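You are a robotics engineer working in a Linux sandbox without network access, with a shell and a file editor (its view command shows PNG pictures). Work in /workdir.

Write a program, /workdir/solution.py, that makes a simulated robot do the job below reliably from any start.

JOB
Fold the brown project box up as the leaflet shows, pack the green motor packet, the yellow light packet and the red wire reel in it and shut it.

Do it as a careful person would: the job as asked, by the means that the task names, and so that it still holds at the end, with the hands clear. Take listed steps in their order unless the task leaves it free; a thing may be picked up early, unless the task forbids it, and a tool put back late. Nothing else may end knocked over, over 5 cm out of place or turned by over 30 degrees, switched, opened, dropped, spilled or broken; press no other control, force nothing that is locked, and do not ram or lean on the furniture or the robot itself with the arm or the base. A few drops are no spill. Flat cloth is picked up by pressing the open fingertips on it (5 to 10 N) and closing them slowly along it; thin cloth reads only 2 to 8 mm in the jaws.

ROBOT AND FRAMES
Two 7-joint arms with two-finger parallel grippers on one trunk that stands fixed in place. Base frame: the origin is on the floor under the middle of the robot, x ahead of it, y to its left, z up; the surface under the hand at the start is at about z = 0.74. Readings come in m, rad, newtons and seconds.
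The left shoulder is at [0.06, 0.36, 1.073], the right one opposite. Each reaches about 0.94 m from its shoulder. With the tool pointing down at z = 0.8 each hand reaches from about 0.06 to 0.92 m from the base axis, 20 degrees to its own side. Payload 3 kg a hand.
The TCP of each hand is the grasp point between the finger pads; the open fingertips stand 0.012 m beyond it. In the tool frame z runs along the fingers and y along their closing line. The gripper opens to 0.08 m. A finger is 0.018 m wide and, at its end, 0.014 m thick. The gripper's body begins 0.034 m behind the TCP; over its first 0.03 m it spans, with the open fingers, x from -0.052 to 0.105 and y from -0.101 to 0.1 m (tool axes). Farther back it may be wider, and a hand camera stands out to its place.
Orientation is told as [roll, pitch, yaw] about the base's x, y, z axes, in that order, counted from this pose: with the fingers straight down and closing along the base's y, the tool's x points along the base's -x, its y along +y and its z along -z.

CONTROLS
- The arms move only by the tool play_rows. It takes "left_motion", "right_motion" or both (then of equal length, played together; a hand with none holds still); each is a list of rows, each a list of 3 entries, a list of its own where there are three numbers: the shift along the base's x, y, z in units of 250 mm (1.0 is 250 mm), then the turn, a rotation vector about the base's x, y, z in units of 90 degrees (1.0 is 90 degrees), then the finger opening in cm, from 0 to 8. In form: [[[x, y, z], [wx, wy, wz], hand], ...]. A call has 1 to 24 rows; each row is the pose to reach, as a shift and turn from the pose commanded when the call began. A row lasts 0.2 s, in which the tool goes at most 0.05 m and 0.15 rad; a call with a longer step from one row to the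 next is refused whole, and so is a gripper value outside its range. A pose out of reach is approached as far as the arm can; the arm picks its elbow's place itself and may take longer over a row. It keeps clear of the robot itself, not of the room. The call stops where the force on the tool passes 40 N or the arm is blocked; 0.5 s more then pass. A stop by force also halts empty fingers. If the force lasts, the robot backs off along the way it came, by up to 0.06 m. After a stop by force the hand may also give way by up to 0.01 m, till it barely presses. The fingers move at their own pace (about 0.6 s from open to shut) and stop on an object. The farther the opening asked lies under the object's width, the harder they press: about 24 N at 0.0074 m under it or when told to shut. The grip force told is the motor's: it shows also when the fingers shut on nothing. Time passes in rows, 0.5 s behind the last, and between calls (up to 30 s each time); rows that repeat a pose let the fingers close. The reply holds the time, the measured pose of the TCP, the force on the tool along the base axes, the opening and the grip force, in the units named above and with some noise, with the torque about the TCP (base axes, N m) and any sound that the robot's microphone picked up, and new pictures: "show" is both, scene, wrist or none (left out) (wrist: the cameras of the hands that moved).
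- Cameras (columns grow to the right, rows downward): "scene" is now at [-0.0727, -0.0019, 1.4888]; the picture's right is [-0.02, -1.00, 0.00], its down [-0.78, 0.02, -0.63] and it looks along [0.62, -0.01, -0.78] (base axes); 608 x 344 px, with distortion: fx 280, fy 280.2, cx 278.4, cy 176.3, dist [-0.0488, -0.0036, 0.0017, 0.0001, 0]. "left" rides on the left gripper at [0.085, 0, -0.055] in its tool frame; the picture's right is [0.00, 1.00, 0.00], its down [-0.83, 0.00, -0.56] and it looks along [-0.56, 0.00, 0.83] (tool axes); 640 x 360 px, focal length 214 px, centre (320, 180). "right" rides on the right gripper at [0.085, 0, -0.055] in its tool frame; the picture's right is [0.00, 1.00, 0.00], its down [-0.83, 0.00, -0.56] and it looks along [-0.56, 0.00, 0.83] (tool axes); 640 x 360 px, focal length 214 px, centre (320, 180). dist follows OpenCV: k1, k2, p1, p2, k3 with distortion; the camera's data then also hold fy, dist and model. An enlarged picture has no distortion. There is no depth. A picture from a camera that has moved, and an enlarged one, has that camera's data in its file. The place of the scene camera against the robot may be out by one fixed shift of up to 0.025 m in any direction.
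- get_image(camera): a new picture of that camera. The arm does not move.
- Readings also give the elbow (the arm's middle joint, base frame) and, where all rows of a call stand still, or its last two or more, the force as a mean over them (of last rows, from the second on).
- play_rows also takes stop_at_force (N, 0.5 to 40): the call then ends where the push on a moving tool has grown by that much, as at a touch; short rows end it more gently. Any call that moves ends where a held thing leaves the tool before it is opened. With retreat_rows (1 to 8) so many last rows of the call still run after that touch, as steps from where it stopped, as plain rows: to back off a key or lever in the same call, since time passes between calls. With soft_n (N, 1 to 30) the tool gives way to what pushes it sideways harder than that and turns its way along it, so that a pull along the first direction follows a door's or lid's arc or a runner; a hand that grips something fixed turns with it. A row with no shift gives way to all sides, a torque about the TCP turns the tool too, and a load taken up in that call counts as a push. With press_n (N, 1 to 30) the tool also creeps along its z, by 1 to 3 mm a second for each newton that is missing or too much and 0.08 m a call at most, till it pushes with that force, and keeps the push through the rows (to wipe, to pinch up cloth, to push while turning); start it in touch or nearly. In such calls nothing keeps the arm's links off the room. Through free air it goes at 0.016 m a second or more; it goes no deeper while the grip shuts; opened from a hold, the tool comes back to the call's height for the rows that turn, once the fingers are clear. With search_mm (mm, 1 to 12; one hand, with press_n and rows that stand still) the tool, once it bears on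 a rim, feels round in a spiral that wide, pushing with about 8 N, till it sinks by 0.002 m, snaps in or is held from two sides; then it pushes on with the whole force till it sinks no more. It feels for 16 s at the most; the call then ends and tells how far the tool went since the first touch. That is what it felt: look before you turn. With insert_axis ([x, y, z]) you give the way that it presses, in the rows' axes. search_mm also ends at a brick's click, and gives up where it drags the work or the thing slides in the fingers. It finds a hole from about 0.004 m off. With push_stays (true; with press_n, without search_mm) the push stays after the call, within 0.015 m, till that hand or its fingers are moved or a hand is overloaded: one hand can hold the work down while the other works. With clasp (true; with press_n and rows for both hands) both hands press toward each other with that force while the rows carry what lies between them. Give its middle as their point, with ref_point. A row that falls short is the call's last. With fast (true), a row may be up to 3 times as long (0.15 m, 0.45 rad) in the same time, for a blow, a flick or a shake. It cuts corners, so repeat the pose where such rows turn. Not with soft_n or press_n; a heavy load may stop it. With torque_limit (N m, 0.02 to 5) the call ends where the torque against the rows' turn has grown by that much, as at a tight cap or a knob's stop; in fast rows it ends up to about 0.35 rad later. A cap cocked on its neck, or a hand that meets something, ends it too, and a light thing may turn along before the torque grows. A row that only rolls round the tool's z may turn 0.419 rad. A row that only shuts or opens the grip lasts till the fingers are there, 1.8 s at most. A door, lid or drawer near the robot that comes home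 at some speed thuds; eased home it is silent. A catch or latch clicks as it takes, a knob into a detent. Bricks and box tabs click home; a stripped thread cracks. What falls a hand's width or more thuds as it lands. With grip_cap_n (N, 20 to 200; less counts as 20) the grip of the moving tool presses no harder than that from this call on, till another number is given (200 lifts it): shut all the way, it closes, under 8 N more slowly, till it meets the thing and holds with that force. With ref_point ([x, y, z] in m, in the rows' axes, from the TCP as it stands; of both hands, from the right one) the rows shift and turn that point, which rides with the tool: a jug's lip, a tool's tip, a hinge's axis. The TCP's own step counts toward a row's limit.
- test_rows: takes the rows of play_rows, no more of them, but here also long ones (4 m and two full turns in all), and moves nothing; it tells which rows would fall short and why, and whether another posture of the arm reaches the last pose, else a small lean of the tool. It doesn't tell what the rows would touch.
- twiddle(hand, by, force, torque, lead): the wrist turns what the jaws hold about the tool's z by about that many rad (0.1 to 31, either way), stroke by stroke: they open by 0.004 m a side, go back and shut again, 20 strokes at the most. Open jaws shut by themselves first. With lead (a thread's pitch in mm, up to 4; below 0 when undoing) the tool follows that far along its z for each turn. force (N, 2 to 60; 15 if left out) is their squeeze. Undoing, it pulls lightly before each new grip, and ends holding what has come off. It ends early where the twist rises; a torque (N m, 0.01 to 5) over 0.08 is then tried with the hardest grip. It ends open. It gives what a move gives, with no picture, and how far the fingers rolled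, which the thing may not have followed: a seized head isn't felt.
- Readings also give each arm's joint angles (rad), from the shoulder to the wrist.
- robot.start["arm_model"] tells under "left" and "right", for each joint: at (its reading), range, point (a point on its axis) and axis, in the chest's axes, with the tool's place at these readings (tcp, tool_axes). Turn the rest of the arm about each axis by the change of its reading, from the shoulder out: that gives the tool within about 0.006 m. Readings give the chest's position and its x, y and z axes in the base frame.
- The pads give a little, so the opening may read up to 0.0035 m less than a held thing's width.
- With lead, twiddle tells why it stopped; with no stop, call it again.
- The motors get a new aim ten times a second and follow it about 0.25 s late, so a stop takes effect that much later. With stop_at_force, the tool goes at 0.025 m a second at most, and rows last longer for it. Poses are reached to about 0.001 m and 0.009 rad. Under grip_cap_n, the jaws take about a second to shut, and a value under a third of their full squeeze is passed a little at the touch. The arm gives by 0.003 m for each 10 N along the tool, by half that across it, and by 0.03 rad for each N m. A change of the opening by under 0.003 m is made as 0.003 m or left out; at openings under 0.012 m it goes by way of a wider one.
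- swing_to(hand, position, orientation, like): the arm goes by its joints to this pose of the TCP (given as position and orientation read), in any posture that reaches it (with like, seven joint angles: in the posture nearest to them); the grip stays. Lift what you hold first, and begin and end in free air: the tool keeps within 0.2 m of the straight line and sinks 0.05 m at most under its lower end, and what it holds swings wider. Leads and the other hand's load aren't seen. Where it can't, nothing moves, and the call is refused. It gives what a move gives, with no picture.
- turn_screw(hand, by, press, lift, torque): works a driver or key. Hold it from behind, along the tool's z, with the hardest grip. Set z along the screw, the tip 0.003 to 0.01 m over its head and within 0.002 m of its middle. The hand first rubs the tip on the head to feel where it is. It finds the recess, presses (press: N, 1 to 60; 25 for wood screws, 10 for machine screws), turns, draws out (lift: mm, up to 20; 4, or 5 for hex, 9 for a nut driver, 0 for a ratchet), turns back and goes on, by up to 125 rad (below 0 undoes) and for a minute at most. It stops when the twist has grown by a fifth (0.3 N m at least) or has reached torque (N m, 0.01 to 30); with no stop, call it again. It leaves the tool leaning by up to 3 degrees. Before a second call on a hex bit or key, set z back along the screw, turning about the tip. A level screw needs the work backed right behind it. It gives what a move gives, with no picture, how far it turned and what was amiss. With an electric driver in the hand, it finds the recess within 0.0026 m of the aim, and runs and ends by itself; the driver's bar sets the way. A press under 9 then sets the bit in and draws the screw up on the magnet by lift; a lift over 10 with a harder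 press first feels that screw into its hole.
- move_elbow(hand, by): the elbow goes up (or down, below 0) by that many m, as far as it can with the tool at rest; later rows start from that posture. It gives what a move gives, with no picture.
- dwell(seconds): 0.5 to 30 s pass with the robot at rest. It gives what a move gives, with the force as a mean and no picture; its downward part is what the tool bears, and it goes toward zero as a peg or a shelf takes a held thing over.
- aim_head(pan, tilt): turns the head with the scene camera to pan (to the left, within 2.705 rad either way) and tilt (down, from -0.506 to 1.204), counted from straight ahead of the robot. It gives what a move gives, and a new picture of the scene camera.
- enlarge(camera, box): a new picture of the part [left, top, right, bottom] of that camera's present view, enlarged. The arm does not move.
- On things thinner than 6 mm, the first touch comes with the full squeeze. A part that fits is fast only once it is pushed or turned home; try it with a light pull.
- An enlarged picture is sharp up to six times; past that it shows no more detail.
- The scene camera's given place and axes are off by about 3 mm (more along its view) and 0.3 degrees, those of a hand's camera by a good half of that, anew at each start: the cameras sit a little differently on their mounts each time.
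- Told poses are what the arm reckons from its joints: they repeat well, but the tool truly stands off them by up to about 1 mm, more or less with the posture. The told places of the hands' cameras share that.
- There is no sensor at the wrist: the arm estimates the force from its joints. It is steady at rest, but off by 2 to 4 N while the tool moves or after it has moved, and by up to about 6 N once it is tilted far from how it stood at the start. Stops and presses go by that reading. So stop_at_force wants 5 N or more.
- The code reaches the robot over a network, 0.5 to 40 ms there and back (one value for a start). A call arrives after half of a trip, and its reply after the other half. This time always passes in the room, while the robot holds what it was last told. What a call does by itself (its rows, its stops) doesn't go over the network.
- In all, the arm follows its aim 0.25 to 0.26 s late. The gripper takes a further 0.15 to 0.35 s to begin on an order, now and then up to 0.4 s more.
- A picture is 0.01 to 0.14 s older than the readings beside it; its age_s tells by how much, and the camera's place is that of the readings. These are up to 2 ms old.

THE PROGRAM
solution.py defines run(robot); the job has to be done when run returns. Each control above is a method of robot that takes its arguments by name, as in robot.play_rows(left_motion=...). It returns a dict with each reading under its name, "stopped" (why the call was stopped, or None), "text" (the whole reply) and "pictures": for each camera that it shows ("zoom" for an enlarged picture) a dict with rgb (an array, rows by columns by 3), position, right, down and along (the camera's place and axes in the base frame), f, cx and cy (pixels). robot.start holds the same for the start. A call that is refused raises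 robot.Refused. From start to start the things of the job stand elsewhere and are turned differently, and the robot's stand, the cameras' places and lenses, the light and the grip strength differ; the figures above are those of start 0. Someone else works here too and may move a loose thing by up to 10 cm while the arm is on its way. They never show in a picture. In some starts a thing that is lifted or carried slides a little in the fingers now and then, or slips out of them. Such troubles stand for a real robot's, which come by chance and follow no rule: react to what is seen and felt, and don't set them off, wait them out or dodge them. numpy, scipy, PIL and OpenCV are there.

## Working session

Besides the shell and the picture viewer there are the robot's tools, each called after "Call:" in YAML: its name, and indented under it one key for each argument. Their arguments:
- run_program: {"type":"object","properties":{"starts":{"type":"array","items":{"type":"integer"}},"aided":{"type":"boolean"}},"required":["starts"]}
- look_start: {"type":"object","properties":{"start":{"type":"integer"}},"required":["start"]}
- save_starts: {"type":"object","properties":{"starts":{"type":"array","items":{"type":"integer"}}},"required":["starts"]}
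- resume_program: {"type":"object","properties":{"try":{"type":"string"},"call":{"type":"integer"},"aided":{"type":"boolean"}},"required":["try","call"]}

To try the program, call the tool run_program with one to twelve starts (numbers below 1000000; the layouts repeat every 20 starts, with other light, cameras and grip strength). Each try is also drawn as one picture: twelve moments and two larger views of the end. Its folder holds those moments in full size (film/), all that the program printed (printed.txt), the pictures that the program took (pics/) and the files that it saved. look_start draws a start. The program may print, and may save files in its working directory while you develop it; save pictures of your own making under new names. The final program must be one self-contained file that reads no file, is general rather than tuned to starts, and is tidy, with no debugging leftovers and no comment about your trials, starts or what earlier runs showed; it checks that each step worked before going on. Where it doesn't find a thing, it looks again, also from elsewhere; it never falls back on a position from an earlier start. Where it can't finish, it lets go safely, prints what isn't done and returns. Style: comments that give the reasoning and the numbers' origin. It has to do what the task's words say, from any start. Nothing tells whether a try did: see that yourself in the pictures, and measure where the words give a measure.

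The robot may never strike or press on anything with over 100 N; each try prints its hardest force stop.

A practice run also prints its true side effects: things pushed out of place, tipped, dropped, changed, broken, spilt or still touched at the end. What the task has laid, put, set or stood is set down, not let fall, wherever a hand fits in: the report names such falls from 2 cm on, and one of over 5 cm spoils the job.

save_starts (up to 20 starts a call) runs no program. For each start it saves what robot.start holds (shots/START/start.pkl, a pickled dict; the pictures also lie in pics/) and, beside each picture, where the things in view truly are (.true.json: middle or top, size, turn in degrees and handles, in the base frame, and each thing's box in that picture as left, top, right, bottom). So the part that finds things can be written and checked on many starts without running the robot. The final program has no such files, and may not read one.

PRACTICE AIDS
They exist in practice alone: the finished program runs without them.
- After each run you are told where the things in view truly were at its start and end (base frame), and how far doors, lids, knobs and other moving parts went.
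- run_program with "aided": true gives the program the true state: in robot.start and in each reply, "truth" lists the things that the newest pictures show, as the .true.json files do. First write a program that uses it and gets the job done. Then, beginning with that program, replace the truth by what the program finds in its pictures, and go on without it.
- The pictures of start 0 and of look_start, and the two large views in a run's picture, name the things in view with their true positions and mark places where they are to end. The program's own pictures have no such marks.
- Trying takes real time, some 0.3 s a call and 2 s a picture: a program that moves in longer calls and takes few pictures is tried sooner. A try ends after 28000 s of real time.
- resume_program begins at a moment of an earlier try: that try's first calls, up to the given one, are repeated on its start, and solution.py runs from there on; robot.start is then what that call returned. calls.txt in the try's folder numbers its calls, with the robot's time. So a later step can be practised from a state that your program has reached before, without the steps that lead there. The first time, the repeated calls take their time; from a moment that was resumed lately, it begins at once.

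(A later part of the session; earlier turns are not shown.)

Call:
run_program:
  starts: [2199,3139,2119,2179,2159,2239,2259,2279]
  aided: true

```text
start 2199: the program ran to its end; ended at 343 s after 214 calls; force stops 0; side effects: hk box lid is still touched; picture: runs/114_start2199/film.png
truly, at the start (base frame, m): brown project box middle [0.478, 0.084, 0.741], turned 110.0 degrees; green motor packet middle [0.38, 0.276, 0.75], turned 41.0 degrees; brown project box inside top [0.476, 0.083, 0.743], turned 110.0 degrees; yellow light packet middle [0.567, 0.345, 0.749], turned -97.0 degrees; red wire reel middle [0.452, -0.148, 0.75], turned 160.0 degrees; brown project box left back ear middle [0.442, -0.046, 0.741], turned to 0.0 degrees (shut 90.0, open 0.0); brown project box left side middle [0.515, -0.02, 0.741], turned to 0.0 degrees (shut 90.0, open 0.0); brown project box left lid wing middle [0.366, -0.062, 0.741], turned to 0.0 degrees (shut 90.0, open 0.0); brown project box left front ear middle [0.59, 0.007, 0.741], turned to -0.0 degrees (shut 90.0, open 0.0); brown project box back wall middle [0.404, 0.058, 0.741], turned to -0.0 degrees (shut 90.0, open 0.0); brown project box lid middle [0.335, 0.033, 0.741], turned to -0.0 degrees (shut 90.0, open 0.0); brown project box front wall middle [0.551, 0.11, 0.741], turned to -0.0 degrees (shut 90.0, open 0.0); brown project box right side middle [0.44, 0.188, 0.741], turned to 0.0 degrees (shut 90.0, open 0.0); brown project box right front ear middle [0.516, 0.215, 0.741], turned to -0.0 degrees (shut 90.0, open 0.0); brown project box wall top middle [0.575, 0.118, 0.741], turned to -0.0 degrees (shut 90.0, open 0.0); brown project box right back ear middle [0.367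, 0.162, 0.741], turned to 0.0 degrees (shut 90.0, open 0.0)
truly, at the end (base frame, m): brown project box middle [0.41, -0.074, 0.742], turned 0.0 degrees; green motor packet middle [0.58, -0.241, 0.75], turned -136.0 degrees; brown project box inside top [0.41, -0.072, 0.743], turned 0.0 degrees; yellow light packet middle [0.48, -0.373, 0.749], turned -135.0 degrees; red wire reel middle [0.499, -0.285, 0.75], turned 115.0 degrees; brown project box back wall middle [0.41, 0.004, 0.741], turned to -0.1 degrees (shut 90.0, open 0.0); brown project box lid middle [0.41, 0.077, 0.741], turned to 0.1 degrees (shut 90.0, open 0.0); brown project box right back ear middle [0.505, 0.004, 0.763], turned to -12.3 degrees (shut 90.0, open 0.0); brown project box left back ear middle [0.314, 0.003, 0.763], turned to -15.9 degrees (shut 90.0, open 0.0); brown project box right lid wing middle [0.51, 0.08, 0.742], turned to 0.4 degrees (shut 90.0, open 0.0); brown project box left lid wing middle [0.31, 0.08, 0.742], turned to 0.3 degrees (shut 90.0, open 0.0); brown project box lid flap middle [0.41, 0.146, 0.741], turned to 0.0 degrees (shut 90.0, open 0.0); brown project box right side middle [0.5, -0.074, 0.763], turned to 88.2 degrees (shut 90.0, open 0.0); brown project box left side middle [0.321, -0.074, 0.763], turned to 89.0 degrees (shut 90.0, open 0.0); brown project box inner wall middle [0.411, -0.201, 0.742], turned to -0.0 degrees (shut 90.0, open 0.0); brown project box left front ear middle [0.348, -0.127, 0.763], turned to 91.3 degrees (shut 90.0, open 0.0)
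truly, parts that move: brown project box left back ear turns from 90 (shut) to 0 (open) degrees: 0 at the start, -37.1 to 0.8 on the way, -15.9 at the end; brown project box left side turns from 90 (shut) to 0 (open) degrees: 0 at the start, 0 to 150.6 on the way, 89 at the end; brown project box left lid wing turns from 90 (shut) to 0 (open) degrees: 0 at the start, 0 to 0.3 on the way, 0.3 at the end; brown project box left front ear turns from 90 (shut) to 0 (open) degrees: -0 at the start, -36.6 to 155.4 on the way, 91.3 at the end; brown project box back wall turns from 90 (shut) to 0 (open) degrees: -0 at the start, -0.1 to 0.1 on the way, -0.1 at the end; brown project box lid turns from 90 (shut) to 0 (open) degrees: -0 at the start, -0.1 to 0.7 on the way, 0.1 at the end; brown project box front wall turns from 90 (shut) to 0 (open) degrees: -0 at the start, -0.1 to -0 on the way, 0 at the end; brown project box right side turns from 90 (shut) to 0 (open) degrees: 0 at the start, 0 to 148.7 on the way, 88.2 at the end
While trying to turn the blank: the left hand fell short of its aim.

start 3139: the program ran to its end; ended at 344 s after 213 calls; force stops 0; side effects: hk box lid is still touched; picture: runs/114_start3139/film.png
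truly, at the start (base frame, m): brown project box middle [0.478, 0.084, 0.741], turned 110.0 degrees; green motor packet middle [0.38, 0.276, 0.75], turned 41.0 degrees; brown project box inside top [0.476, 0.083, 0.743], turned 110.0 degrees; yellow light packet middle [0.567, 0.345, 0.749], turned -97.0 degrees; red wire reel middle [0.452, -0.148, 0.75], turned 160.0 degrees; box leaflet middle [0.781, 0.015, 0.873], turned -104.0 degrees; brown project box left front ear middle [0.59, 0.007, 0.741], turned to -0.0 degrees (shut 90.0, open 0.0); brown project box left side middle [0.515, -0.02, 0.741], turned to 0.0 degrees (shut 90.0, open 0.0); brown project box left back ear middle [0.442, -0.046, 0.741], turned to 0.0 degrees (shut 90.0, open 0.0); deck spacer middle [0.486, 0.62, 0.766], turned 90.0 degrees; brown project box right front ear middle [0.516, 0.215, 0.741], turned to -0.0 degrees (shut 90.0, open 0.0); brass thumb nut middle [0.426, 0.62, 0.754], turned 90.0 degrees; brown project box front wall middle [0.551, 0.11, 0.741], turned to -0.0 degrees (shut 90.0, open 0.0); brown project box wall top middle [0.575, 0.118, 0.741], turned to -0.0 degrees (shut 90.0, open 0.0); brown project box inner wall middle [0.598, 0.127, 0.741], turned to -0.0 degrees (shut 90.0, open 0.0); brown project box right side middle [0.44, 0.188, 0.741], turned to 0.0 degrees (shut 90.0, open 0.0)
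truly, at the end (base frame, m): brown project box middle [0.412, -0.074, 0.742], turned 0.0 degrees; green motor packet middle [0.58, -0.244, 0.75], turned -135.0 degrees; brown project box inside top [0.412, -0.073, 0.743], turned 0.0 degrees; yellow light packet middle [0.48, -0.377, 0.749], turned -135.0 degrees; red wire reel middle [0.5, -0.285, 0.75], turned 116.0 degrees; brown project box back wall middle [0.412, 0.004, 0.741], turned to -0.1 degrees (shut 90.0, open 0.0); brown project box lid middle [0.411, 0.077, 0.741], turned to 0.2 degrees (shut 90.0, open 0.0); brown project box left back ear middle [0.316, 0.002, 0.763], turned to -13.3 degrees (shut 90.0, open 0.0); brown project box right back ear middle [0.507, 0.003, 0.763], turned to -14.0 degrees (shut 90.0, open 0.0); brown project box left lid wing middle [0.311, 0.079, 0.742], turned to 0.5 degrees (shut 90.0, open 0.0); brown project box right lid wing middle [0.511, 0.08, 0.742], turned to 0.4 degrees (shut 90.0, open 0.0); brown project box lid flap middle [0.411, 0.145, 0.741], turned to 0.0 degrees (shut 90.0, open 0.0); brown project box left side middle [0.322, -0.075, 0.763], turned to 88.9 degrees (shut 90.0, open 0.0); brown project box right side middle [0.501, -0.074, 0.763], turned to 88.7 degrees (shut 90.0, open 0.0); brown project box inner wall middle [0.413, -0.202, 0.742], turned to -0.0 degrees (shut 90.0, open 0.0); brown project box left front ear middle [0.35, -0.128, 0.764], turned to 90.3 degrees (shut 90.0, open 0.0)
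truly, parts that move: brown project box left front ear turns from 90 (shut) to 0 (open) degrees: -0 at the start, -31 to 154.4 on the way, 90.3 at the end; brown project box left side turns from 90 (shut) to 0 (open) degrees: 0 at the start, -0.4 to 149.2 on the way, 88.9 at the end; brown project box left back ear turns from 90 (shut) to 0 (open) degrees: 0 at the start, -31.6 to 1.4 on the way, -13.3 at the end; brown project box right front ear turns from 90 (shut) to 0 (open) degrees: -0 at the start, -33 to -0 on the way, -13.7 at the end; brown project box front wall turns from 90 (shut) to 0 (open) degrees: -0 at the start, -0 to 0.1 on the way, 0.1 at the end; brown project box wall top turns from 90 (shut) to 0 (open) degrees: -0 at the start, -0 to -0 on the way, -0 at the end; brown project box inner wall turns from 90 (shut) to 0 (open) degrees: -0 at the start, -0 to -0 on the way, -0 at the end; brown project box right side turns from 90 (shut) to 0 (open) degrees: 0 at the start, 0 to 149.7 on the way, 88.7 at the end

start 2119: the program ran to its end; ended at 344 s after 212 calls; force stops 0; side effects: hk box lid is still touched; picture: runs/114_start2119/film.png
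truly, at the start (base frame, m): brown project box middle [0.478, 0.084, 0.741], turned 110.0 degrees; green motor packet middle [0.38, 0.276, 0.75], turned 41.0 degrees; brown project box inside top [0.476, 0.083, 0.743], turned 110.0 degrees; yellow light packet middle [0.567, 0.345, 0.749], turned -97.0 degrees; red wire reel middle [0.452, -0.148, 0.75], turned 160.0 degrees; box leaflet middle [0.781, 0.015, 0.873], turned -104.0 degrees; brown project box left front ear middle [0.59, 0.007, 0.741], turned to -0.0 degrees (shut 90.0, open 0.0); brown project box left side middle [0.515, -0.02, 0.741], turned to 0.0 degrees (shut 90.0, open 0.0); brown project box right side middle [0.44, 0.188, 0.741], turned to 0.0 degrees (shut 90.0, open 0.0); brown project box left back ear middle [0.442, -0.046, 0.741], turned to 0.0 degrees (shut 90.0, open 0.0); brown project box right front ear middle [0.516, 0.215, 0.741], turned to -0.0 degrees (shut 90.0, open 0.0); brown project box right back ear middle [0.367, 0.162, 0.741], turned to 0.0 degrees (shut 90.0, open 0.0); brown project box front wall middle [0.551, 0.11, 0.741], turned to -0.0 degrees (shut 90.0, open 0.0); brown project box wall top middle [0.575, 0.119, 0.741], turned to -0.0 degrees (shut 90.0, open 0.0); brown project box inner wall middle [0.598, 0.127, 0.741], turned to -0.0 degrees (shut 90.0, open 0.0); brown project box left lid wing middle [0.366, -0.062, 0.741], turned to 0.0 degrees (shut 90.0, open 0.0)
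truly, at the end (base frame, m): brown project box middle [0.416, -0.073, 0.742], turned 1.0 degrees; green motor packet middle [0.579, -0.24, 0.75], turned -135.0 degrees; brown project box inside top [0.416, -0.071, 0.743], turned 1.0 degrees; yellow light packet middle [0.48, -0.376, 0.749], turned -135.0 degrees; red wire reel middle [0.499, -0.285, 0.75], turned 116.0 degrees; brown project box back wall middle [0.414, 0.005, 0.741], turned to -0.2 degrees (shut 90.0, open 0.0); brown project box lid middle [0.412, 0.078, 0.741], turned to 0.2 degrees (shut 90.0, open 0.0); brown project box right back ear middle [0.509, 0.007, 0.763], turned to -13.2 degrees (shut 90.0, open 0.0); brown project box left back ear middle [0.318, 0.002, 0.763], turned to -14.5 degrees (shut 90.0, open 0.0); brown project box left lid wing middle [0.312, 0.078, 0.742], turned to 0.4 degrees (shut 90.0, open 0.0); brown project box right lid wing middle [0.512, 0.083, 0.742], turned to 0.4 degrees (shut 90.0, open 0.0); brown project box lid flap middle [0.41, 0.147, 0.742], turned to 0.0 degrees (shut 90.0, open 0.0); brown project box left side middle [0.326, -0.075, 0.763], turned to 89.1 degrees (shut 90.0, open 0.0); brown project box right side middle [0.505, -0.071, 0.763], turned to 88.4 degrees (shut 90.0, open 0.0); brown project box inner wall middle [0.419, -0.2, 0.742], turned to -0.1 degrees (shut 90.0, open 0.0); brown project box left front ear middle [0.355, -0.127, 0.763], turned to 91.2 degrees (shut 90.0, open 0.0)
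truly, parts that move: brown project box left front ear turns from 90 (shut) to 0 (open) degrees: -0 at the start, -33.4 to 155.1 on the way, 91.2 at the end; brown project box left side turns from 90 (shut) to 0 (open) degrees: 0 at the start, -0.3 to 149.8 on the way, 89.1 at the end; brown project box right side turns from 90 (shut) to 0 (open) degrees: 0 at the start, 0 to 149.2 on the way, 88.4 at the end; brown project box left back ear turns from 90 (shut) to 0 (open) degrees: 0 at the start, -33.9 to 1.3 on the way, -14.5 at the end; brown project box right front ear turns from 90 (shut) to 0 (open) degrees: -0 at the start, -31.1 to -0 on the way, -12.9 at the end; brown project box right back ear turns from 90 (shut) to 0 (open) degrees: 0 at the start, -31.7 to 0.8 on the way, -13.2 at the end; brown project box front wall turns from 90 (shut) to 0 (open) degrees: -0 at the start, -0 to 0.1 on the way, 0.1 at the end; brown project box wall top turns from 90 (shut) to 0 (open) degrees: -0 at the start, -0.1 to 0.1 on the way, -0 at the end

start 2179: the program ran to its end; ended at 345 s after 214 calls; force stops 0; side effects: hk box lid is still touched; picture: runs/114_start2179/film.png
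truly, at the start (base frame, m): brown project box middle [0.478, 0.084, 0.741], turned 110.0 degrees; green motor packet middle [0.38, 0.276, 0.75], turned 41.0 degrees; brown project box inside top [0.476, 0.083, 0.743], turned 110.0 degrees; yellow light packet middle [0.567, 0.345, 0.749], turned -97.0 degrees; red wire reel middle [0.452, -0.148, 0.75], turned 160.0 degrees; brown project box left back ear middle [0.442, -0.046, 0.741], turned to 0.0 degrees (shut 90.0, open 0.0); brown project box left side middle [0.515, -0.02, 0.741], turned to 0.0 degrees (shut 90.0, open 0.0); brown project box left lid wing middle [0.366, -0.062, 0.741], turned to 0.0 degrees (shut 90.0, open 0.0); brown project box left front ear middle [0.59, 0.007, 0.741], turned to -0.0 degrees (shut 90.0, open 0.0); brown project box back wall middle [0.404, 0.058, 0.741], turned to -0.0 degrees (shut 90.0, open 0.0); brown project box right front ear middle [0.516, 0.215, 0.741], turned to -0.0 degrees (shut 90.0, open 0.0); brown project box lid middle [0.335, 0.033, 0.741], turned to -0.0 degrees (shut 90.0, open 0.0); brown project box front wall middle [0.551, 0.11, 0.741], turned to -0.0 degrees (shut 90.0, open 0.0); brown project box wall top middle [0.575, 0.119, 0.741], turned to -0.0 degrees (shut 90.0, open 0.0); deck spacer middle [0.486, 0.62, 0.766], turned 90.0 degrees; brown project box right side middle [0.44, 0.188, 0.741], turned to 0.0 degrees (shut 90.0, open 0.0)
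truly, at the end (base frame, m): brown project box middle [0.41, -0.074, 0.742], turned 0.0 degrees; green motor packet middle [0.579, -0.241, 0.75], turned -135.0 degrees; brown project box inside top [0.41, -0.072, 0.743], turned 0.0 degrees; yellow light packet middle [0.479, -0.373, 0.749], turned -135.0 degrees; red wire reel middle [0.5, -0.284, 0.75], turned 115.0 degrees; brown project box back wall middle [0.409, 0.005, 0.741], turned to -0.1 degrees (shut 90.0, open 0.0); brown project box lid middle [0.409, 0.078, 0.741], turned to 0.1 degrees (shut 90.0, open 0.0); brown project box right back ear middle [0.505, 0.004, 0.763], turned to -14.9 degrees (shut 90.0, open 0.0); brown project box left back ear middle [0.314, 0.002, 0.763], turned to -13.7 degrees (shut 90.0, open 0.0); brown project box right lid wing middle [0.509, 0.081, 0.742], turned to 0.4 degrees (shut 90.0, open 0.0); brown project box left lid wing middle [0.309, 0.079, 0.742], turned to 0.3 degrees (shut 90.0, open 0.0); brown project box lid flap middle [0.408, 0.146, 0.741], turned to 0.0 degrees (shut 90.0, open 0.0); brown project box right side middle [0.5, -0.073, 0.763], turned to 88.9 degrees (shut 90.0, open 0.0); brown project box left side middle [0.32, -0.074, 0.763], turned to 87.8 degrees (shut 90.0, open 0.0); brown project box inner wall middle [0.411, -0.201, 0.742], turned to -0.0 degrees (shut 90.0, open 0.0); brown project box left front ear middle [0.348, -0.127, 0.764], turned to 91.0 degrees (shut 90.0, open 0.0)
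truly, parts that move: brown project box left back ear turns from 90 (shut) to 0 (open) degrees: 0 at the start, -30.9 to 0.7 on the way, -13.7 at the end; brown project box left side turns from 90 (shut) to 0 (open) degrees: 0 at the start, 0 to 149 on the way, 87.8 at the end; brown project box left lid wing turns from 90 (shut) to 0 (open) degrees: 0 at the start, 0 to 0.3 on the way, 0.3 at the end; brown project box left front ear turns from 90 (shut) to 0 (open) degrees: -0 at the start, -30.3 to 155.3 on the way, 91 at the end; brown project box back wall turns from 90 (shut) to 0 (open) degrees: -0 at the start, -0.1 to 0.2 on the way, -0.1 at the end; brown project box right front ear turns from 90 (shut) to 0 (open) degrees: -0 at the start, -35 to 1.3 on the way, -14.6 at the end; brown project box lid turns from 90 (shut) to 0 (open) degrees: -0 at the start, -0.4 to 0.6 on the way, 0.1 at the end; brown project box front wall turns from 90 (shut) to 0 (open) degrees: -0 at the start, -0 to 0.4 on the way, 0 at the end
While trying to turn the blank: the left hand fell short of its aim.

start 2159: the program ran to its end; ended at 348 s after 212 calls; force stops 0; side effects: hk box lid is still touched; picture: runs/114_start2159/film.png
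truly, at the start (base frame, m): brown project box middle [0.478, 0.084, 0.741], turned 110.0 degrees; green motor packet middle [0.38, 0.276, 0.75], turned 41.0 degrees; brown project box inside top [0.476, 0.083, 0.743], turned 110.0 degrees; yellow light packet middle [0.567, 0.345, 0.749], turned -97.0 degrees; red wire reel middle [0.452, -0.148, 0.75], turned 160.0 degrees; box leaflet middle [0.781, 0.015, 0.873], turned -104.0 degrees; brown project box left front ear middle [0.59, 0.007, 0.741], turned to -0.0 degrees (shut 90.0, open 0.0); brown project box left side middle [0.515, -0.02, 0.741], turned to 0.0 degrees (shut 90.0, open 0.0); brown project box right front ear middle [0.516, 0.215, 0.741], turned to -0.0 degrees (shut 90.0, open 0.0); brown project box right side middle [0.44, 0.188, 0.741], turned to 0.0 degrees (shut 90.0, open 0.0); brown project box left back ear middle [0.442, -0.046, 0.741], turned to 0.0 degrees (shut 90.0, open 0.0); deck spacer middle [0.486, 0.62, 0.766], turned 90.0 degrees; brass thumb nut middle [0.426, 0.62, 0.754], turned 90.0 degrees; brown project box right back ear middle [0.367, 0.162, 0.741], turned to 0.0 degrees (shut 90.0, open 0.0); rover battery middle [0.366, 0.627, 0.755], turned -90.0 degrees; brown project box front wall middle [0.551, 0.11, 0.741], turned to -0.0 degrees (shut 90.0, open 0.0)
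truly, at the end (base frame, m): brown project box middle [0.414, -0.072, 0.742], turned 1.0 degrees; green motor packet middle [0.585, -0.24, 0.75], turned -135.0 degrees; brown project box inside top [0.414, -0.071, 0.743], turned 1.0 degrees; yellow light packet middle [0.48, -0.372, 0.749], turned -135.0 degrees; red wire reel middle [0.501, -0.284, 0.75], turned 116.0 degrees; brown project box back wall middle [0.413, 0.006, 0.741], turned to -0.1 degrees (shut 90.0, open 0.0); brown project box lid middle [0.412, 0.079, 0.741], turned to 0.2 degrees (shut 90.0, open 0.0); brown project box right back ear middle [0.508, 0.006, 0.763], turned to -11.9 degrees (shut 90.0, open 0.0); brown project box left back ear middle [0.317, 0.004, 0.763], turned to -13.8 degrees (shut 90.0, open 0.0); brown project box right lid wing middle [0.512, 0.082, 0.742], turned to 0.4 degrees (shut 90.0, open 0.0); brown project box left lid wing middle [0.312, 0.08, 0.742], turned to 0.4 degrees (shut 90.0, open 0.0); brown project box lid flap middle [0.411, 0.147, 0.742], turned to 0.0 degrees (shut 90.0, open 0.0); brown project box right side middle [0.503, -0.072, 0.763], turned to 88.2 degrees (shut 90.0, open 0.0); brown project box left side middle [0.324, -0.073, 0.763], turned to 88.2 degrees (shut 90.0, open 0.0); brown project box inner wall middle [0.415, -0.2, 0.742], turned to -0.1 degrees (shut 90.0, open 0.0); brown project box left front ear middle [0.351, -0.126, 0.764], turned to 91.3 degrees (shut 90.0, open 0.0)
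truly, parts that move: brown project box left front ear turns from 90 (shut) to 0 (open) degrees: -0 at the start, -32.2 to 155.3 on the way, 91.3 at the end; brown project box left side turns from 90 (shut) to 0 (open) degrees: 0 at the start, -0.3 to 149.5 on the way, 88.2 at the end; brown project box right front ear turns from 90 (shut) to 0 (open) degrees: -0 at the start, -28.2 to -0 on the way, -11.6 at the end; brown project box right side turns from 90 (shut) to 0 (open) degrees: 0 at the start, 0 to 148.5 on the way, 88.2 at the end; brown project box left back ear turns from 90 (shut) to 0 (open) degrees: 0 at the start, -32.8 to 0.9 on the way, -13.8 at the end; brown project box right back ear turns from 90 (shut) to 0 (open) degrees: 0 at the start, -28.8 to 0.4 on the way, -11.9 at the end; brown project box front wall turns from 90 (shut) to 0 (open) degrees: -0 at the start, -0 to 0.1 on the way, 0.1 at the end; brown project box left lid wing turns from 90 (shut) to 0 (open) degrees: 0 at the start, 0 to 0.4 on the way, 0.4 at the end

start 2239: the program ran to its end; ended at 330 s after 204 calls; force stops 0; side effects: hk box lid is still touched; picture: runs/114_start2239/film.png
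truly, at the start (base frame, m): brown project box middle [0.478, 0.084, 0.741], turned 110.0 degrees; green motor packet middle [0.38, 0.276, 0.75], turned 41.0 degrees; brown project box inside top [0.476, 0.083, 0.743], turned 110.0 degrees; yellow light packet middle [0.567, 0.345, 0.749], turned -97.0 degrees; red wire reel middle [0.452, -0.148, 0.75], turned 160.0 degrees; brown project box left side middle [0.515, -0.02, 0.741], turned to 0.0 degrees (shut 90.0, open 0.0); brown project box left back ear middle [0.442, -0.046, 0.741], turned to 0.0 degrees (shut 90.0, open 0.0); brown project box left front ear middle [0.59, 0.007, 0.741], turned to -0.0 degrees (shut 90.0, open 0.0); box leaflet middle [0.781, 0.015, 0.873], turned -104.0 degrees; brown project box left lid wing middle [0.366, -0.062, 0.741], turned to 0.0 degrees (shut 90.0, open 0.0); brown project box right front ear middle [0.516, 0.215, 0.741], turned to -0.0 degrees (shut 90.0, open 0.0); brown project box back wall middle [0.404, 0.058, 0.741], turned to -0.0 degrees (shut 90.0, open 0.0); brown project box front wall middle [0.551, 0.11, 0.741], turned to -0.0 degrees (shut 90.0, open 0.0); brown project box wall top middle [0.575, 0.119, 0.741], turned to -0.0 degrees (shut 90.0, open 0.0); brown project box inner wall middle [0.598, 0.127, 0.741], turned to -0.0 degrees (shut 90.0, open 0.0); brown project box lid middle [0.335, 0.033, 0.741], turned to -0.0 degrees (shut 90.0, open 0.0)
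truly, at the end (base frame, m): brown project box middle [0.409, -0.073, 0.742], turned 0.0 degrees; green motor packet middle [0.58, -0.24, 0.75], turned -135.0 degrees; brown project box inside top [0.409, -0.071, 0.743], turned 0.0 degrees; yellow light packet middle [0.48, -0.372, 0.749], turned -135.0 degrees; red wire reel middle [0.5, -0.284, 0.75], turned 115.0 degrees; brown project box back wall middle [0.409, 0.005, 0.741], turned to -0.1 degrees (shut 90.0, open 0.0); brown project box lid middle [0.409, 0.078, 0.741], turned to 0.2 degrees (shut 90.0, open 0.0); brown project box left back ear middle [0.314, 0.004, 0.763], turned to -13.2 degrees (shut 90.0, open 0.0); brown project box right back ear middle [0.505, 0.004, 0.763], turned to -15.0 degrees (shut 90.0, open 0.0); brown project box right lid wing middle [0.509, 0.081, 0.742], turned to 0.4 degrees (shut 90.0, open 0.0); brown project box left lid wing middle [0.309, 0.081, 0.742], turned to 0.4 degrees (shut 90.0, open 0.0); brown project box lid flap middle [0.409, 0.147, 0.741], turned to 0.0 degrees (shut 90.0, open 0.0); brown project box right side middle [0.499, -0.073, 0.763], turned to 88.9 degrees (shut 90.0, open 0.0); brown project box left side middle [0.319, -0.073, 0.763], turned to 88.1 degrees (shut 90.0, open 0.0); brown project box inner wall middle [0.409, -0.201, 0.742], turned to -0.0 degrees (shut 90.0, open 0.0); brown project box left front ear middle [0.347, -0.126, 0.764], turned to 90.6 degrees (shut 90.0, open 0.0)
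truly, parts that move: brown project box left side turns from 90 (shut) to 0 (open) degrees: 0 at the start, -0.2 to 149.2 on the way, 88.1 at the end; brown project box left back ear turns from 90 (shut) to 0 (open) degrees: 0 at the start, -31.5 to 1 on the way, -13.2 at the end; brown project box left front ear turns from 90 (shut) to 0 (open) degrees: -0 at the start, -30.9 to 155.1 on the way, 90.6 at the end; brown project box left lid wing turns from 90 (shut) to 0 (open) degrees: 0 at the start, 0 to 0.4 on the way, 0.4 at the end; brown project box right front ear turns from 90 (shut) to 0 (open) degrees: -0 at the start, -35.1 to -0 on the way, -14.7 at the end; brown project box back wall turns from 90 (shut) to 0 (open) degrees: -0 at the start, -0.1 to 0.1 on the way, -0.1 at the end; brown project box front wall turns from 90 (shut) to 0 (open) degrees: -0 at the start, -0 to 0.1 on the way, 0 at the end; brown project box wall top turns from 90 (shut) to 0 (open) degrees: -0 at the start, -0.1 to 0.1 on the way, -0 at the end

start 2259: the program ran to its end; ended at 379 s after 241 calls; force stops 1, the hardest at 40 N; side effects: hk box lid is still touched; picture: runs/114_start2259/film.png
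truly, at the start (base frame, m): brown project box middle [0.478, 0.084, 0.741], turned 110.0 degrees; green motor packet middle [0.38, 0.276, 0.75], turned 41.0 degrees; brown project box inside top [0.476, 0.083, 0.743], turned 110.0 degrees; yellow light packet middle [0.567, 0.345, 0.749], turned -97.0 degrees; red wire reel middle [0.452, -0.148, 0.75], turned 160.0 degrees; brown project box left side middle [0.515, -0.02, 0.741], turned to 0.0 degrees (shut 90.0, open 0.0); brown project box left front ear middle [0.59, 0.007, 0.741], turned to -0.0 degrees (shut 90.0, open 0.0); brown project box left back ear middle [0.442, -0.046, 0.741], turned to 0.0 degrees (shut 90.0, open 0.0); brown project box right front ear middle [0.516, 0.215, 0.741], turned to -0.0 degrees (shut 90.0, open 0.0); box leaflet middle [0.781, 0.015, 0.873], turned -104.0 degrees; brown project box front wall middle [0.551, 0.11, 0.741], turned to -0.0 degrees (shut 90.0, open 0.0); brown project box back wall middle [0.404, 0.058, 0.741], turned to -0.0 degrees (shut 90.0, open 0.0); brown project box wall top middle [0.575, 0.119, 0.741], turned to -0.0 degrees (shut 90.0, open 0.0); brown project box left lid wing middle [0.366, -0.062, 0.741], turned to 0.0 degrees (shut 90.0, open 0.0); brown project box inner wall middle [0.598, 0.127, 0.741], turned to -0.0 degrees (shut 90.0, open 0.0); brown project box right side middle [0.44, 0.188, 0.741], turned to 0.0 degrees (shut 90.0, open 0.0)
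truly, at the end (base frame, m): brown project box middle [0.411, -0.072, 0.742], turned 1.0 degrees; green motor packet middle [0.58, -0.24, 0.75], turned -135.0 degrees; brown project box inside top [0.411, -0.07, 0.743], turned 1.0 degrees; yellow light packet middle [0.48, -0.373, 0.749], turned -135.0 degrees; red wire reel middle [0.5, -0.284, 0.75], turned 116.0 degrees; brown project box back wall middle [0.41, 0.006, 0.741], turned to -0.1 degrees (shut 90.0, open 0.0); brown project box lid middle [0.409, 0.079, 0.741], turned to 0.2 degrees (shut 90.0, open 0.0); brown project box right back ear middle [0.505, 0.006, 0.763], turned to -13.0 degrees (shut 90.0, open 0.0); brown project box left back ear middle [0.313, 0.003, 0.763], turned to -17.2 degrees (shut 90.0, open 0.0); brown project box right lid wing middle [0.509, 0.083, 0.742], turned to 0.4 degrees (shut 90.0, open 0.0); brown project box left lid wing middle [0.309, 0.081, 0.742], turned to 0.4 degrees (shut 90.0, open 0.0); brown project box lid flap middle [0.408, 0.148, 0.741], turned to 0.0 degrees (shut 90.0, open 0.0); brown project box right side middle [0.5, -0.071, 0.763], turned to 88.4 degrees (shut 90.0, open 0.0); brown project box left side middle [0.321, -0.073, 0.763], turned to 88.8 degrees (shut 90.0, open 0.0); brown project box inner wall middle [0.412, -0.2, 0.742], turned to -0.0 degrees (shut 90.0, open 0.0); brown project box left front ear middle [0.349, -0.124, 0.764], turned to 93.5 degrees (shut 90.0, open 0.0)
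truly, parts that move: brown project box left side turns from 90 (shut) to 0 (open) degrees: 0 at the start, 0 to 151.2 on the way, 88.8 at the end; brown project box left front ear turns from 90 (shut) to 0 (open) degrees: -0 at the start, -38.9 to 158.4 on the way, 93.5 at the end; brown project box left back ear turns from 90 (shut) to 0 (open) degrees: 0 at the start, -39.5 to 0.8 on the way, -17.2 at the end; brown project box right front ear turns from 90 (shut) to 0 (open) degrees: -0 at the start, -30.3 to -0 on the way, -12.7 at the end; brown project box front wall turns from 90 (shut) to 0 (open) degrees: -0 at the start, -0 to -0 on the way, 0 at the end; brown project box back wall turns from 90 (shut) to 0 (open) degrees: -0 at the start, -0.1 to 0.1 on the way, -0.1 at the end; brown project box wall top turns from 90 (shut) to 0 (open) degrees: -0 at the start, -0 to 0.1 on the way, 0 at the end; brown project box left lid wing turns from 90 (shut) to 0 (open) degrees: 0 at the start, 0 to 0.4 on the way, 0.4 at the end
While trying to turn the blank: the left hand fell short of its aim.
While trying to turn the blank: stopped in row 5 (left hand): the force on the tool passed its limit at 40 N (the readings are from after the stop); the commanded pose is now the measured one.

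start 2279: the program ran to its end; ended at 345 s after 210 calls; force stops 0; side effects: hk box lid is still touched; picture: runs/114_start2279/film.png
truly, at the start (base frame, m): brown project box middle [0.478, 0.084, 0.741], turned 110.0 degrees; green motor packet middle [0.38, 0.276, 0.75], turned 41.0 degrees; brown project box inside top [0.476, 0.083, 0.743], turned 110.0 degrees; yellow light packet middle [0.567, 0.345, 0.749], turned -97.0 degrees; red wire reel middle [0.452, -0.148, 0.75], turned 160.0 degrees; box leaflet middle [0.781, 0.015, 0.873], turned -104.0 degrees; brown project box left front ear middle [0.59, 0.007, 0.741], turned to -0.0 degrees (shut 90.0, open 0.0); brown project box left side middle [0.515, -0.02, 0.741], turned to 0.0 degrees (shut 90.0, open 0.0); brown project box front wall middle [0.551, 0.11, 0.741], turned to -0.0 degrees (shut 90.0, open 0.0); brown project box wall top middle [0.575, 0.118, 0.741], turned to -0.0 degrees (shut 90.0, open 0.0); brown project box inner wall middle [0.598, 0.127, 0.741], turned to -0.0 degrees (shut 90.0, open 0.0); brown project box left back ear middle [0.442, -0.046, 0.741], turned to 0.0 degrees (shut 90.0, open 0.0); deck spacer middle [0.486, 0.62, 0.766], turned 90.0 degrees; brown project box back wall middle [0.404, 0.058, 0.741], turned to -0.0 degrees (shut 90.0, open 0.0); brown project box left lid wing middle [0.366, -0.062, 0.741], turned to 0.0 degrees (shut 90.0, open 0.0); brown project box right front ear middle [0.516, 0.215, 0.741], turned to -0.0 degrees (shut 90.0, open 0.0)
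truly, at the end (base frame, m): brown project box middle [0.413, -0.071, 0.742], turned 1.0 degrees; green motor packet middle [0.585, -0.24, 0.75], turned -135.0 degrees; brown project box inside top [0.413, -0.07, 0.743], turned 1.0 degrees; yellow light packet middle [0.481, -0.372, 0.749], turned -135.0 degrees; red wire reel middle [0.5, -0.284, 0.75], turned 115.0 degrees; brown project box back wall middle [0.412, 0.007, 0.741], turned to -0.1 degrees (shut 90.0, open 0.0); brown project box lid middle [0.412, 0.08, 0.741], turned to 0.2 degrees (shut 90.0, open 0.0); brown project box right back ear middle [0.507, 0.007, 0.763], turned to -11.5 degrees (shut 90.0, open 0.0); brown project box left back ear middle [0.316, 0.005, 0.763], turned to -15.7 degrees (shut 90.0, open 0.0); brown project box right lid wing middle [0.512, 0.083, 0.742], turned to 0.4 degrees (shut 90.0, open 0.0); brown project box left lid wing middle [0.312, 0.082, 0.742], turned to 0.4 degrees (shut 90.0, open 0.0); brown project box lid flap middle [0.411, 0.149, 0.742], turned to 0.0 degrees (shut 90.0, open 0.0); brown project box right side middle [0.503, -0.07, 0.763], turned to 88.0 degrees (shut 90.0, open 0.0); brown project box left side middle [0.324, -0.072, 0.763], turned to 89.0 degrees (shut 90.0, open 0.0); brown project box inner wall middle [0.414, -0.199, 0.742], turned to 0.0 degrees (shut 90.0, open 0.0); brown project box left front ear middle [0.351, -0.125, 0.763], turned to 90.2 degrees (shut 90.0, open 0.0)
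truly, parts that move: brown project box left front ear turns from 90 (shut) to 0 (open) degrees: -0 at the start, -36.1 to 155.4 on the way, 90.2 at the end; brown project box left side turns from 90 (shut) to 0 (open) degrees: 0 at the start, 0 to 150.5 on the way, 89 at the end; brown project box front wall turns from 90 (shut) to 0 (open) degrees: -0 at the start, -0 to -0 on the way, 0 at the end; brown project box wall top turns from 90 (shut) to 0 (open) degrees: -0 at the start, -0.1 to 0.1 on the way, 0 at the end; brown project box inner wall turns from 90 (shut) to 0 (open) degrees: -0 at the start, -0 to -0 on the way, 0 at the end; brown project box left back ear turns from 90 (shut) to 0 (open) degrees: 0 at the start, -36.7 to 0.5 on the way, -15.7 at the end; brown project box back wall turns from 90 (shut) to 0 (open) degrees: -0 at the start, -0.1 to 0.1 on the way, -0.1 at the end; brown project box left lid wing turns from 90 (shut) to 0 (open) degrees: 0 at the start, 0 to 0.4 on the way, 0.4 at the end
```

```bash
cd /workdir && ls dev && diff -r src dev/src_109; cat dev/build
```

```text
build
c1.py
c10.py
c11.py
c2.py
c3.py
c4.py
c5.py
c6.py
c7.py
c8.py
c9.py
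core.py
dry.py
dry2.py
dry3.py
dry4.py
e1.py
e2.py
e3.py
e4.py
e5.py
e6.py
e7.py
e8.py
ed.py
ends.py
ends_110.png
h1.py
hook.py
jr.py
lg
lib0.py
lib1.py
lk.py
lz
m2
mk
mkstate.py
mont.py
park_check.py
q1.py
q2.py
q3.py
q4.py
q5.py
q6.py
q7.py
q8.py
q9.py
r1.py
r2.py
rect.py
s1.py
s2.py
s3.py
shut59.py
solution_final_109.py
src_070
src_076
src_077
src_080
src_084
src_087
src_093
src_095
src_096
src_109
src_table_order
steps.py
t1.py
t2.py
t3.py
v0.py
v1.py
v2.py
v3.py
v4.py
v5.py
v6.py
v7.py
wp.py
x1.py
x10.py
x11.py
x2.py
x3.py
x4.py
x5.py
x6.py
x7.py
x8.py
x9.py
diff -r src/h_job.py dev/src_109/h_job.py
8,15c8,9
< # From the arm model: the wrists' places in the box frame for the four folds that ask most of the arms.
< NEAR_WING, FAR_WING, NEAR_SIDE, NEAR_EAR = (-210, 235), (225, 190), (-155, -32), (-98, -95)
< 
< 
< def crowding(wrist):
<     """How far the left wrist has to go to the right to be 305 mm from its shoulder: at 275 it meets that."""
<     x, y = (wrist - SHOULDER).T
<     return np.maximum(y + np.sqrt(np.maximum(305 ** 2 - x ** 2, 0)), 0)
---
> # From the arm model: the wrists' places in the box frame for the three folds that ask most of the arms.
> NEAR_WING, FAR_WING, NEAR_SIDE = (-210, 235), (225, 190), (-155, -32)
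66,68c60
<         # There also has to be room where the box will be drawn to, if the left arm needs that.
<         stops = np.array([places, places - np.outer(crowding(places + NEAR_WING), [0, 1])])
<         room = self.room[tuple(np.moveaxis(self.top.cell(stops[:, :, None] + lines), -1, 0))].min((0, 2))
---
>         room = self.room[tuple(np.moveaxis(self.top.cell(places[:, None] + lines), -1, 0))].min(1)
70,76c62,66
<         near_wing, far_wing, near_side, near_ear = (
<             np.linalg.norm(places + wrist - SHOULDER * [1, side], axis=1)
<             for wrist, side in ((NEAR_WING, 1), (FAR_WING, 1), (NEAR_SIDE, -1), (NEAR_EAR, -1)))
<         wanting = np.maximum([300 - near_wing, far_wing - 735, 320 - near_side, 315 - near_ear, 8 - room, 25 - room], 0)
<         # The near wing weighs little, as drawing the box makes up for it. All else being equal, both arms
<         # work most at ease round x = 525 and y = -50.
<         cost = [1.5, 3, 2, 4, 10, 1] @ wanting + np.linalg.norm((places - [525, -50]) * [0.2, 0.1], axis=1)
---
>         near_wing, far_wing, near_side = (np.linalg.norm(places + wrist - SHOULDER * [1, side], axis=1)
>                                           for wrist, side in ((NEAR_WING, 1), (FAR_WING, 1), (NEAR_SIDE, -1)))
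>         wanting = np.maximum([300 - near_wing, far_wing - 735, 320 - near_side, 8 - room, 25 - room], 0)
>         # All else being equal, both arms work most at ease round x = 525 and y = -50.
>         cost = [3, 3, 2, 6, 1] @ wanting + np.linalg.norm((places - [525, -50]) * [0.2, 0.1], axis=1)
86,88c76,77
<         """Whether these places are out of the way and on the right hand's side of where the front wall will end up."""
<         y = self.work.c[1] - crowding(self.work.point(*NEAR_WING)[:2])
<         return self.out_of_the_way(xy, spare) & (xy[..., 1] < y - 80 - spare)
---
>         """Whether these places are out of the way and on the right hand's side of the front wall."""
>         return self.out_of_the_way(xy, spare) & (xy[..., 1] < self.work.c[1] - 80 - spare)
123,124c112
<             out = found.frame.c[:2] - SHOULDER * [1, SIDE[hand]]
<             if np.linalg.norm(out) > 820:
---
>             if np.linalg.norm(found.frame.c[:2] - SHOULDER * [1, SIDE[hand]]) > 820:
126,127c114
<             # Within 320 mm of its shoulder a hand has to keep low, so it comes down farther out.
<             self.arms.travel(70, **{hand: moved(over(62), *out * max(320 / np.linalg.norm(out) - 1, 0))})
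---
>             self.arms.travel(70, **{hand: over(62)})
255,258c242,245
<         """Close to the robot no one place suits both arms. So once the right hand's folds are done, it draws
<         the box its way by the front wall's inside, at Y = -48.5. Half of the left wrist's margin may go."""
<         def wanted():
<             return crowding(self.box.point(*NEAR_WING)[:2])
---
>         """Close to the robot no one place suits both arms: 275 mm from its shoulder, the left wrist meets that. So
>         once the right hand's folds are done, it draws the box its way by the front wall's inside, at Y = -48.5."""
>         def wrist():
>             return self.box.point(*NEAR_WING)[:2] - SHOULDER
262,263c249,251
<         by = wanted()
<         if by > 17:
---
>         x, y = wrist()
>         if np.hypot(x, y) < 290:
>             by = y + np.sqrt(305 ** 2 - x ** 2)
273c261
<         return wanted() <= 17
---
>         return np.linalg.norm(wrist()) >= 290
#!/usr/bin/env python3
# build [final] [until=WORDS] [from=RUNDIR:WORDS] [v] [extra=FILE]
import sys, glob, re
o=dict((a.split('=',1)+[1])[:2] for a in sys.argv[1:])
s=''.join(open(f).read() for f in sorted(glob.glob('/workdir/src/?_*.py')))
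if 'final' not in o:
    states=[]
    for spec in o.get('from','').split(',') if 'from' in o else []:
        run,frm=spec.split(':'); f=sorted(glob.glob('/workdir/runs/%s/state_*%s*.b64'%(run,frm.replace(' ','_'))))[0]; states.append((open(f).read(),frm)); print(f)
    s+='\n\nSTATES=%r\nUNTIL=%r\nVERBOSE=%r\n'%(states,o.get('until'),int(o.get('v',0)))+open('/workdir/dev/hook.py').read()
    if 'extra' in o: s+=open('/workdir/dev/'+o['extra']).read()
compile(s,'solution.py','exec'); open('/workdir/solution.py','w').write(s); print(len(s.split('\n')),'lines')
```

```bash
cd /workdir && cp -r src dev/src_114 && dev/build final && cp solution.py dev/solution_final_115.py && (python3 -m pyflakes solution.py 2>&1 | head); grep -n -i -E "open\(|truth|pickle|debug|start 0|trial|TODO|imwrite|\.save" solution.py | head; wc solution.py; sed -n 1,30p solution.py; sed -n 40,145p src/h_job.py
```

```text
1632 lines
python3.13: No module named pyflakes
 1631 11480 87833 solution.py
"""Folds the project box, packs the two packets and the reel in it and shuts it.

Lengths are in mm and angles in degrees. The box frame has its origin on the table under the
middle of the box's floor, X along the front wall, Y toward the lid and Z up. The blank is first
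turned so that its lid lies to the robot's left: then one hand can hold it down while the other
folds. Card springs back to about 0.6 of the angle that it was held at, so every flap that has
to stand by itself is bent well past its place and held there for a while.
"""
import re
from collections import namedtuple
from contextlib import suppress
from functools import partial

import cv2
import numpy as np
from scipy import ndimage
from scipy.spatial.transform import Rotation

TABLE = 740.0       # the table's height as given


class Upset(Exception):
    """A move was stopped, or something is not where it was taken to be: look again and retry."""


class GiveUp(Exception):
    """The job cannot be carried on."""


# ---------------------------------------------------------------- geometry
        middle = self.box.point(0, MIDDLE)
        for near in (middle + [x, y, 0] for x in (0, 250, -200) for y in (0, 300, -300)):
            yield self.close_up(near[None], 190), near, 300
        for x, y in ((450, 400), (520, 300), (520, 170)):
            self.arms.travel(230, **{hand: hovering(hand, x, y, 230) for hand in SIDE})
            views = [self.picture(hand) for hand in SIDE]
            self.stand_back()
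            yield from ((view, middle, 450) for view in views)

    def spot(self, item):
        for view, near, within in self.sightings(item):
            found = find_item(view, item, near, within, self.floor(near))
            if found:
                self.found[item] = found
                return found
        raise Upset(f'the {item.name} is not to be seen')

    def survey(self, number):
        self.find_box()
        self.calibrate()
        self.top = TopView(self.picture('scene'))
        self.edge, self.room = self.top.room(self.box, [self.spot(item).frame.c for item in ITEMS])
        # The hands reach out to these lines round the blank, whose floor has to lie well on the table.
        lines = np.vstack([[0, MIDDLE] + 245 * unit(np.linspace(-40, 50, 12)).T]
                          + [np.linspace((-60, y), (110, y), 12) for y in (-270, 330)])
        places = self.top.xy[(self.top.xy[..., 0] > self.edge + 120) & (abs(self.top.xy[..., 1] + 50) < 100)]
        # There also has to be room where the box will be drawn to, if the left arm needs that.
        stops = np.array([places, places - np.outer(crowding(places + NEAR_WING), [0, 1])])
        room = self.room[tuple(np.moveaxis(self.top.cell(stops[:, :, None] + lines), -1, 0))].min((0, 2))
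        # A wrist has to be so far from its shoulder that the arm neither meets itself nor is stretched.
        near_wing, far_wing, near_side, near_ear = (
            np.linalg.norm(places + wrist - SHOULDER * [1, side], axis=1)
            for wrist, side in ((NEAR_WING, 1), (FAR_WING, 1), (NEAR_SIDE, -1), (NEAR_EAR, -1)))
        wanting = np.maximum([300 - near_wing, far_wing - 735, 320 - near_side, 315 - near_ear, 8 - room, 25 - room], 0)
        # The near wing weighs little, as drawing the box makes up for it. All else being equal, both arms
        # work most at ease round x = 525 and y = -50.
        cost = [1.5, 3, 2, 4, 10, 1] @ wanting + np.linalg.norm((places - [525, -50]) * [0.2, 0.1], axis=1)
        self.work = Frame(*places[cost.argmin()], 0)
        return True

    def out_of_the_way(self, xy, spare=0):
        """Whether these places are clear of the blank as it slides to its work place and turns."""
        return np.all([np.linalg.norm(xy - frame.point(0, MIDDLE)[:2], axis=-1) > SWEEP + spare
                       for frame in (self.box, self.work)], 0)

    def at_hand(self, xy, spare=0):
        """Whether these places are out of the way and on the right hand's side of where the front wall will end up."""
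        y = self.work.c[1] - crowding(self.work.point(*NEAR_WING)[:2])
        return self.out_of_the_way(xy, spare) & (xy[..., 1] < y - 80 - spare)

    def free_place(self, item, hand, allowed):
        """The allowed place on the table nearest to the thing where that hand can set it down."""
        xy = self.top.xy
        cost = np.linalg.norm(xy - self.found[item].frame.c[:2], axis=2) + 1000 * ~allowed
        # The hand needs more room behind a thing than beside it: the leaflet stands high.
        cost += 20 * np.maximum(50 - np.minimum(self.room, np.roll(self.room, -20, 0)), 0)
        cost += 20 * np.maximum(self.edge + 45 - xy[..., 0], 0)
        # Pointing down, a hand reaches from 370 to 750 mm from its shoulder with ease, and best in between.
        off = abs(np.linalg.norm(xy - SHOULDER * [1, SIDE[hand]], axis=2) - 560)
        cost += 20 * np.maximum(off - 190, 0) + 3 * np.maximum(off - 140, 0)
        for other in set(ITEMS) - {item}:
            cost += 20 * np.maximum(90 - np.linalg.norm(xy - self.found[other].frame.c[:2], axis=2), 0)
        return xy[np.unravel_index(cost.argmin(), cost.shape)]

    def lower(self, hand, q):
        """Goes straight down onto q, feeling its way. Returns by how much it was stopped short."""
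        height = self.arms.aim[hand].p[2] - q.p[2]
        way = [moved(q, z=z) for z in np.linspace(height, 0, 2 + int(height / 5))[1:]]
        touched = self.arms.move(hand, way, stop_at_force=8)
        return self.arms.pose(hand).p[2] - q.p[2] if touched else 0

    def grip(self, item, hand, number):
        """Takes the thing across its width, low down: it may slide by 10 mm and still be held."""
        self.stand_back(OTHER[hand])
        found = self.spot(item)

        def over(z):
            # Of the two ways round, the one is taken that has the camera away from the other hand.
            turn = wrap(2 * found.frame.yaw, ACROSS[hand]) / 2 if found.size[0] > found.size[1] else ACROSS[hand]
            opening = found.size[1] + (9 if self.inside(found.frame.c) else 22 - 3 * number)
            return Frame(*found.frame.c[:2], turn).pose(0, 0, self.floor(found.frame.c) + z, 0, opening)
        # Someone may move the thing while the hand is on its way, so it looks till nothing has changed.
        for _ in range(4):
            out = found.frame.c[:2] - SHOULDER * [1, SIDE[hand]]
            if np.linalg.norm(out) > 820:
                raise Upset(f'the {item.name} is out of reach')
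            # Within 320 mm of its shoulder a hand has to keep low, so it comes down farther out.
            self.arms.travel(70, **{hand: moved(over(62), *out * max(320 / np.linalg.norm(out) - 1, 0))})
            seen, before = find_item(self.picture(hand), item, found.frame.c, 150, self.floor(found.frame.c)), found
            if not seen:
                self.stand_back(hand)
            found = self.found[item] = seen or self.spot(item)
            if np.linalg.norm(found.frame.c - before.frame.c) < 12:
                break
        else:
            raise Upset(f'the {item.name} does not lie still')
        self.arms.travel(55, **{hand: over(55 if self.inside(found.frame.c) else found.size[2] + 8)})
        if self.lower(hand, over(GRIP)) > 4:
            raise Upset(f'the fingers came down on the {item.name}')
        for _ in range(2):
            self.arms.move(hand, [self.arms.aim[hand]._replace(o=0)])
        if not -6 < self.arms.pose(hand).o - found.size[1] < 4:
            raise Upset(f'the fingers missed the {item.name}')
        self.load, self.sag = (hand, item, self.arms.aim[hand]), 0.0

    def lift_over_wall(self, x):
```

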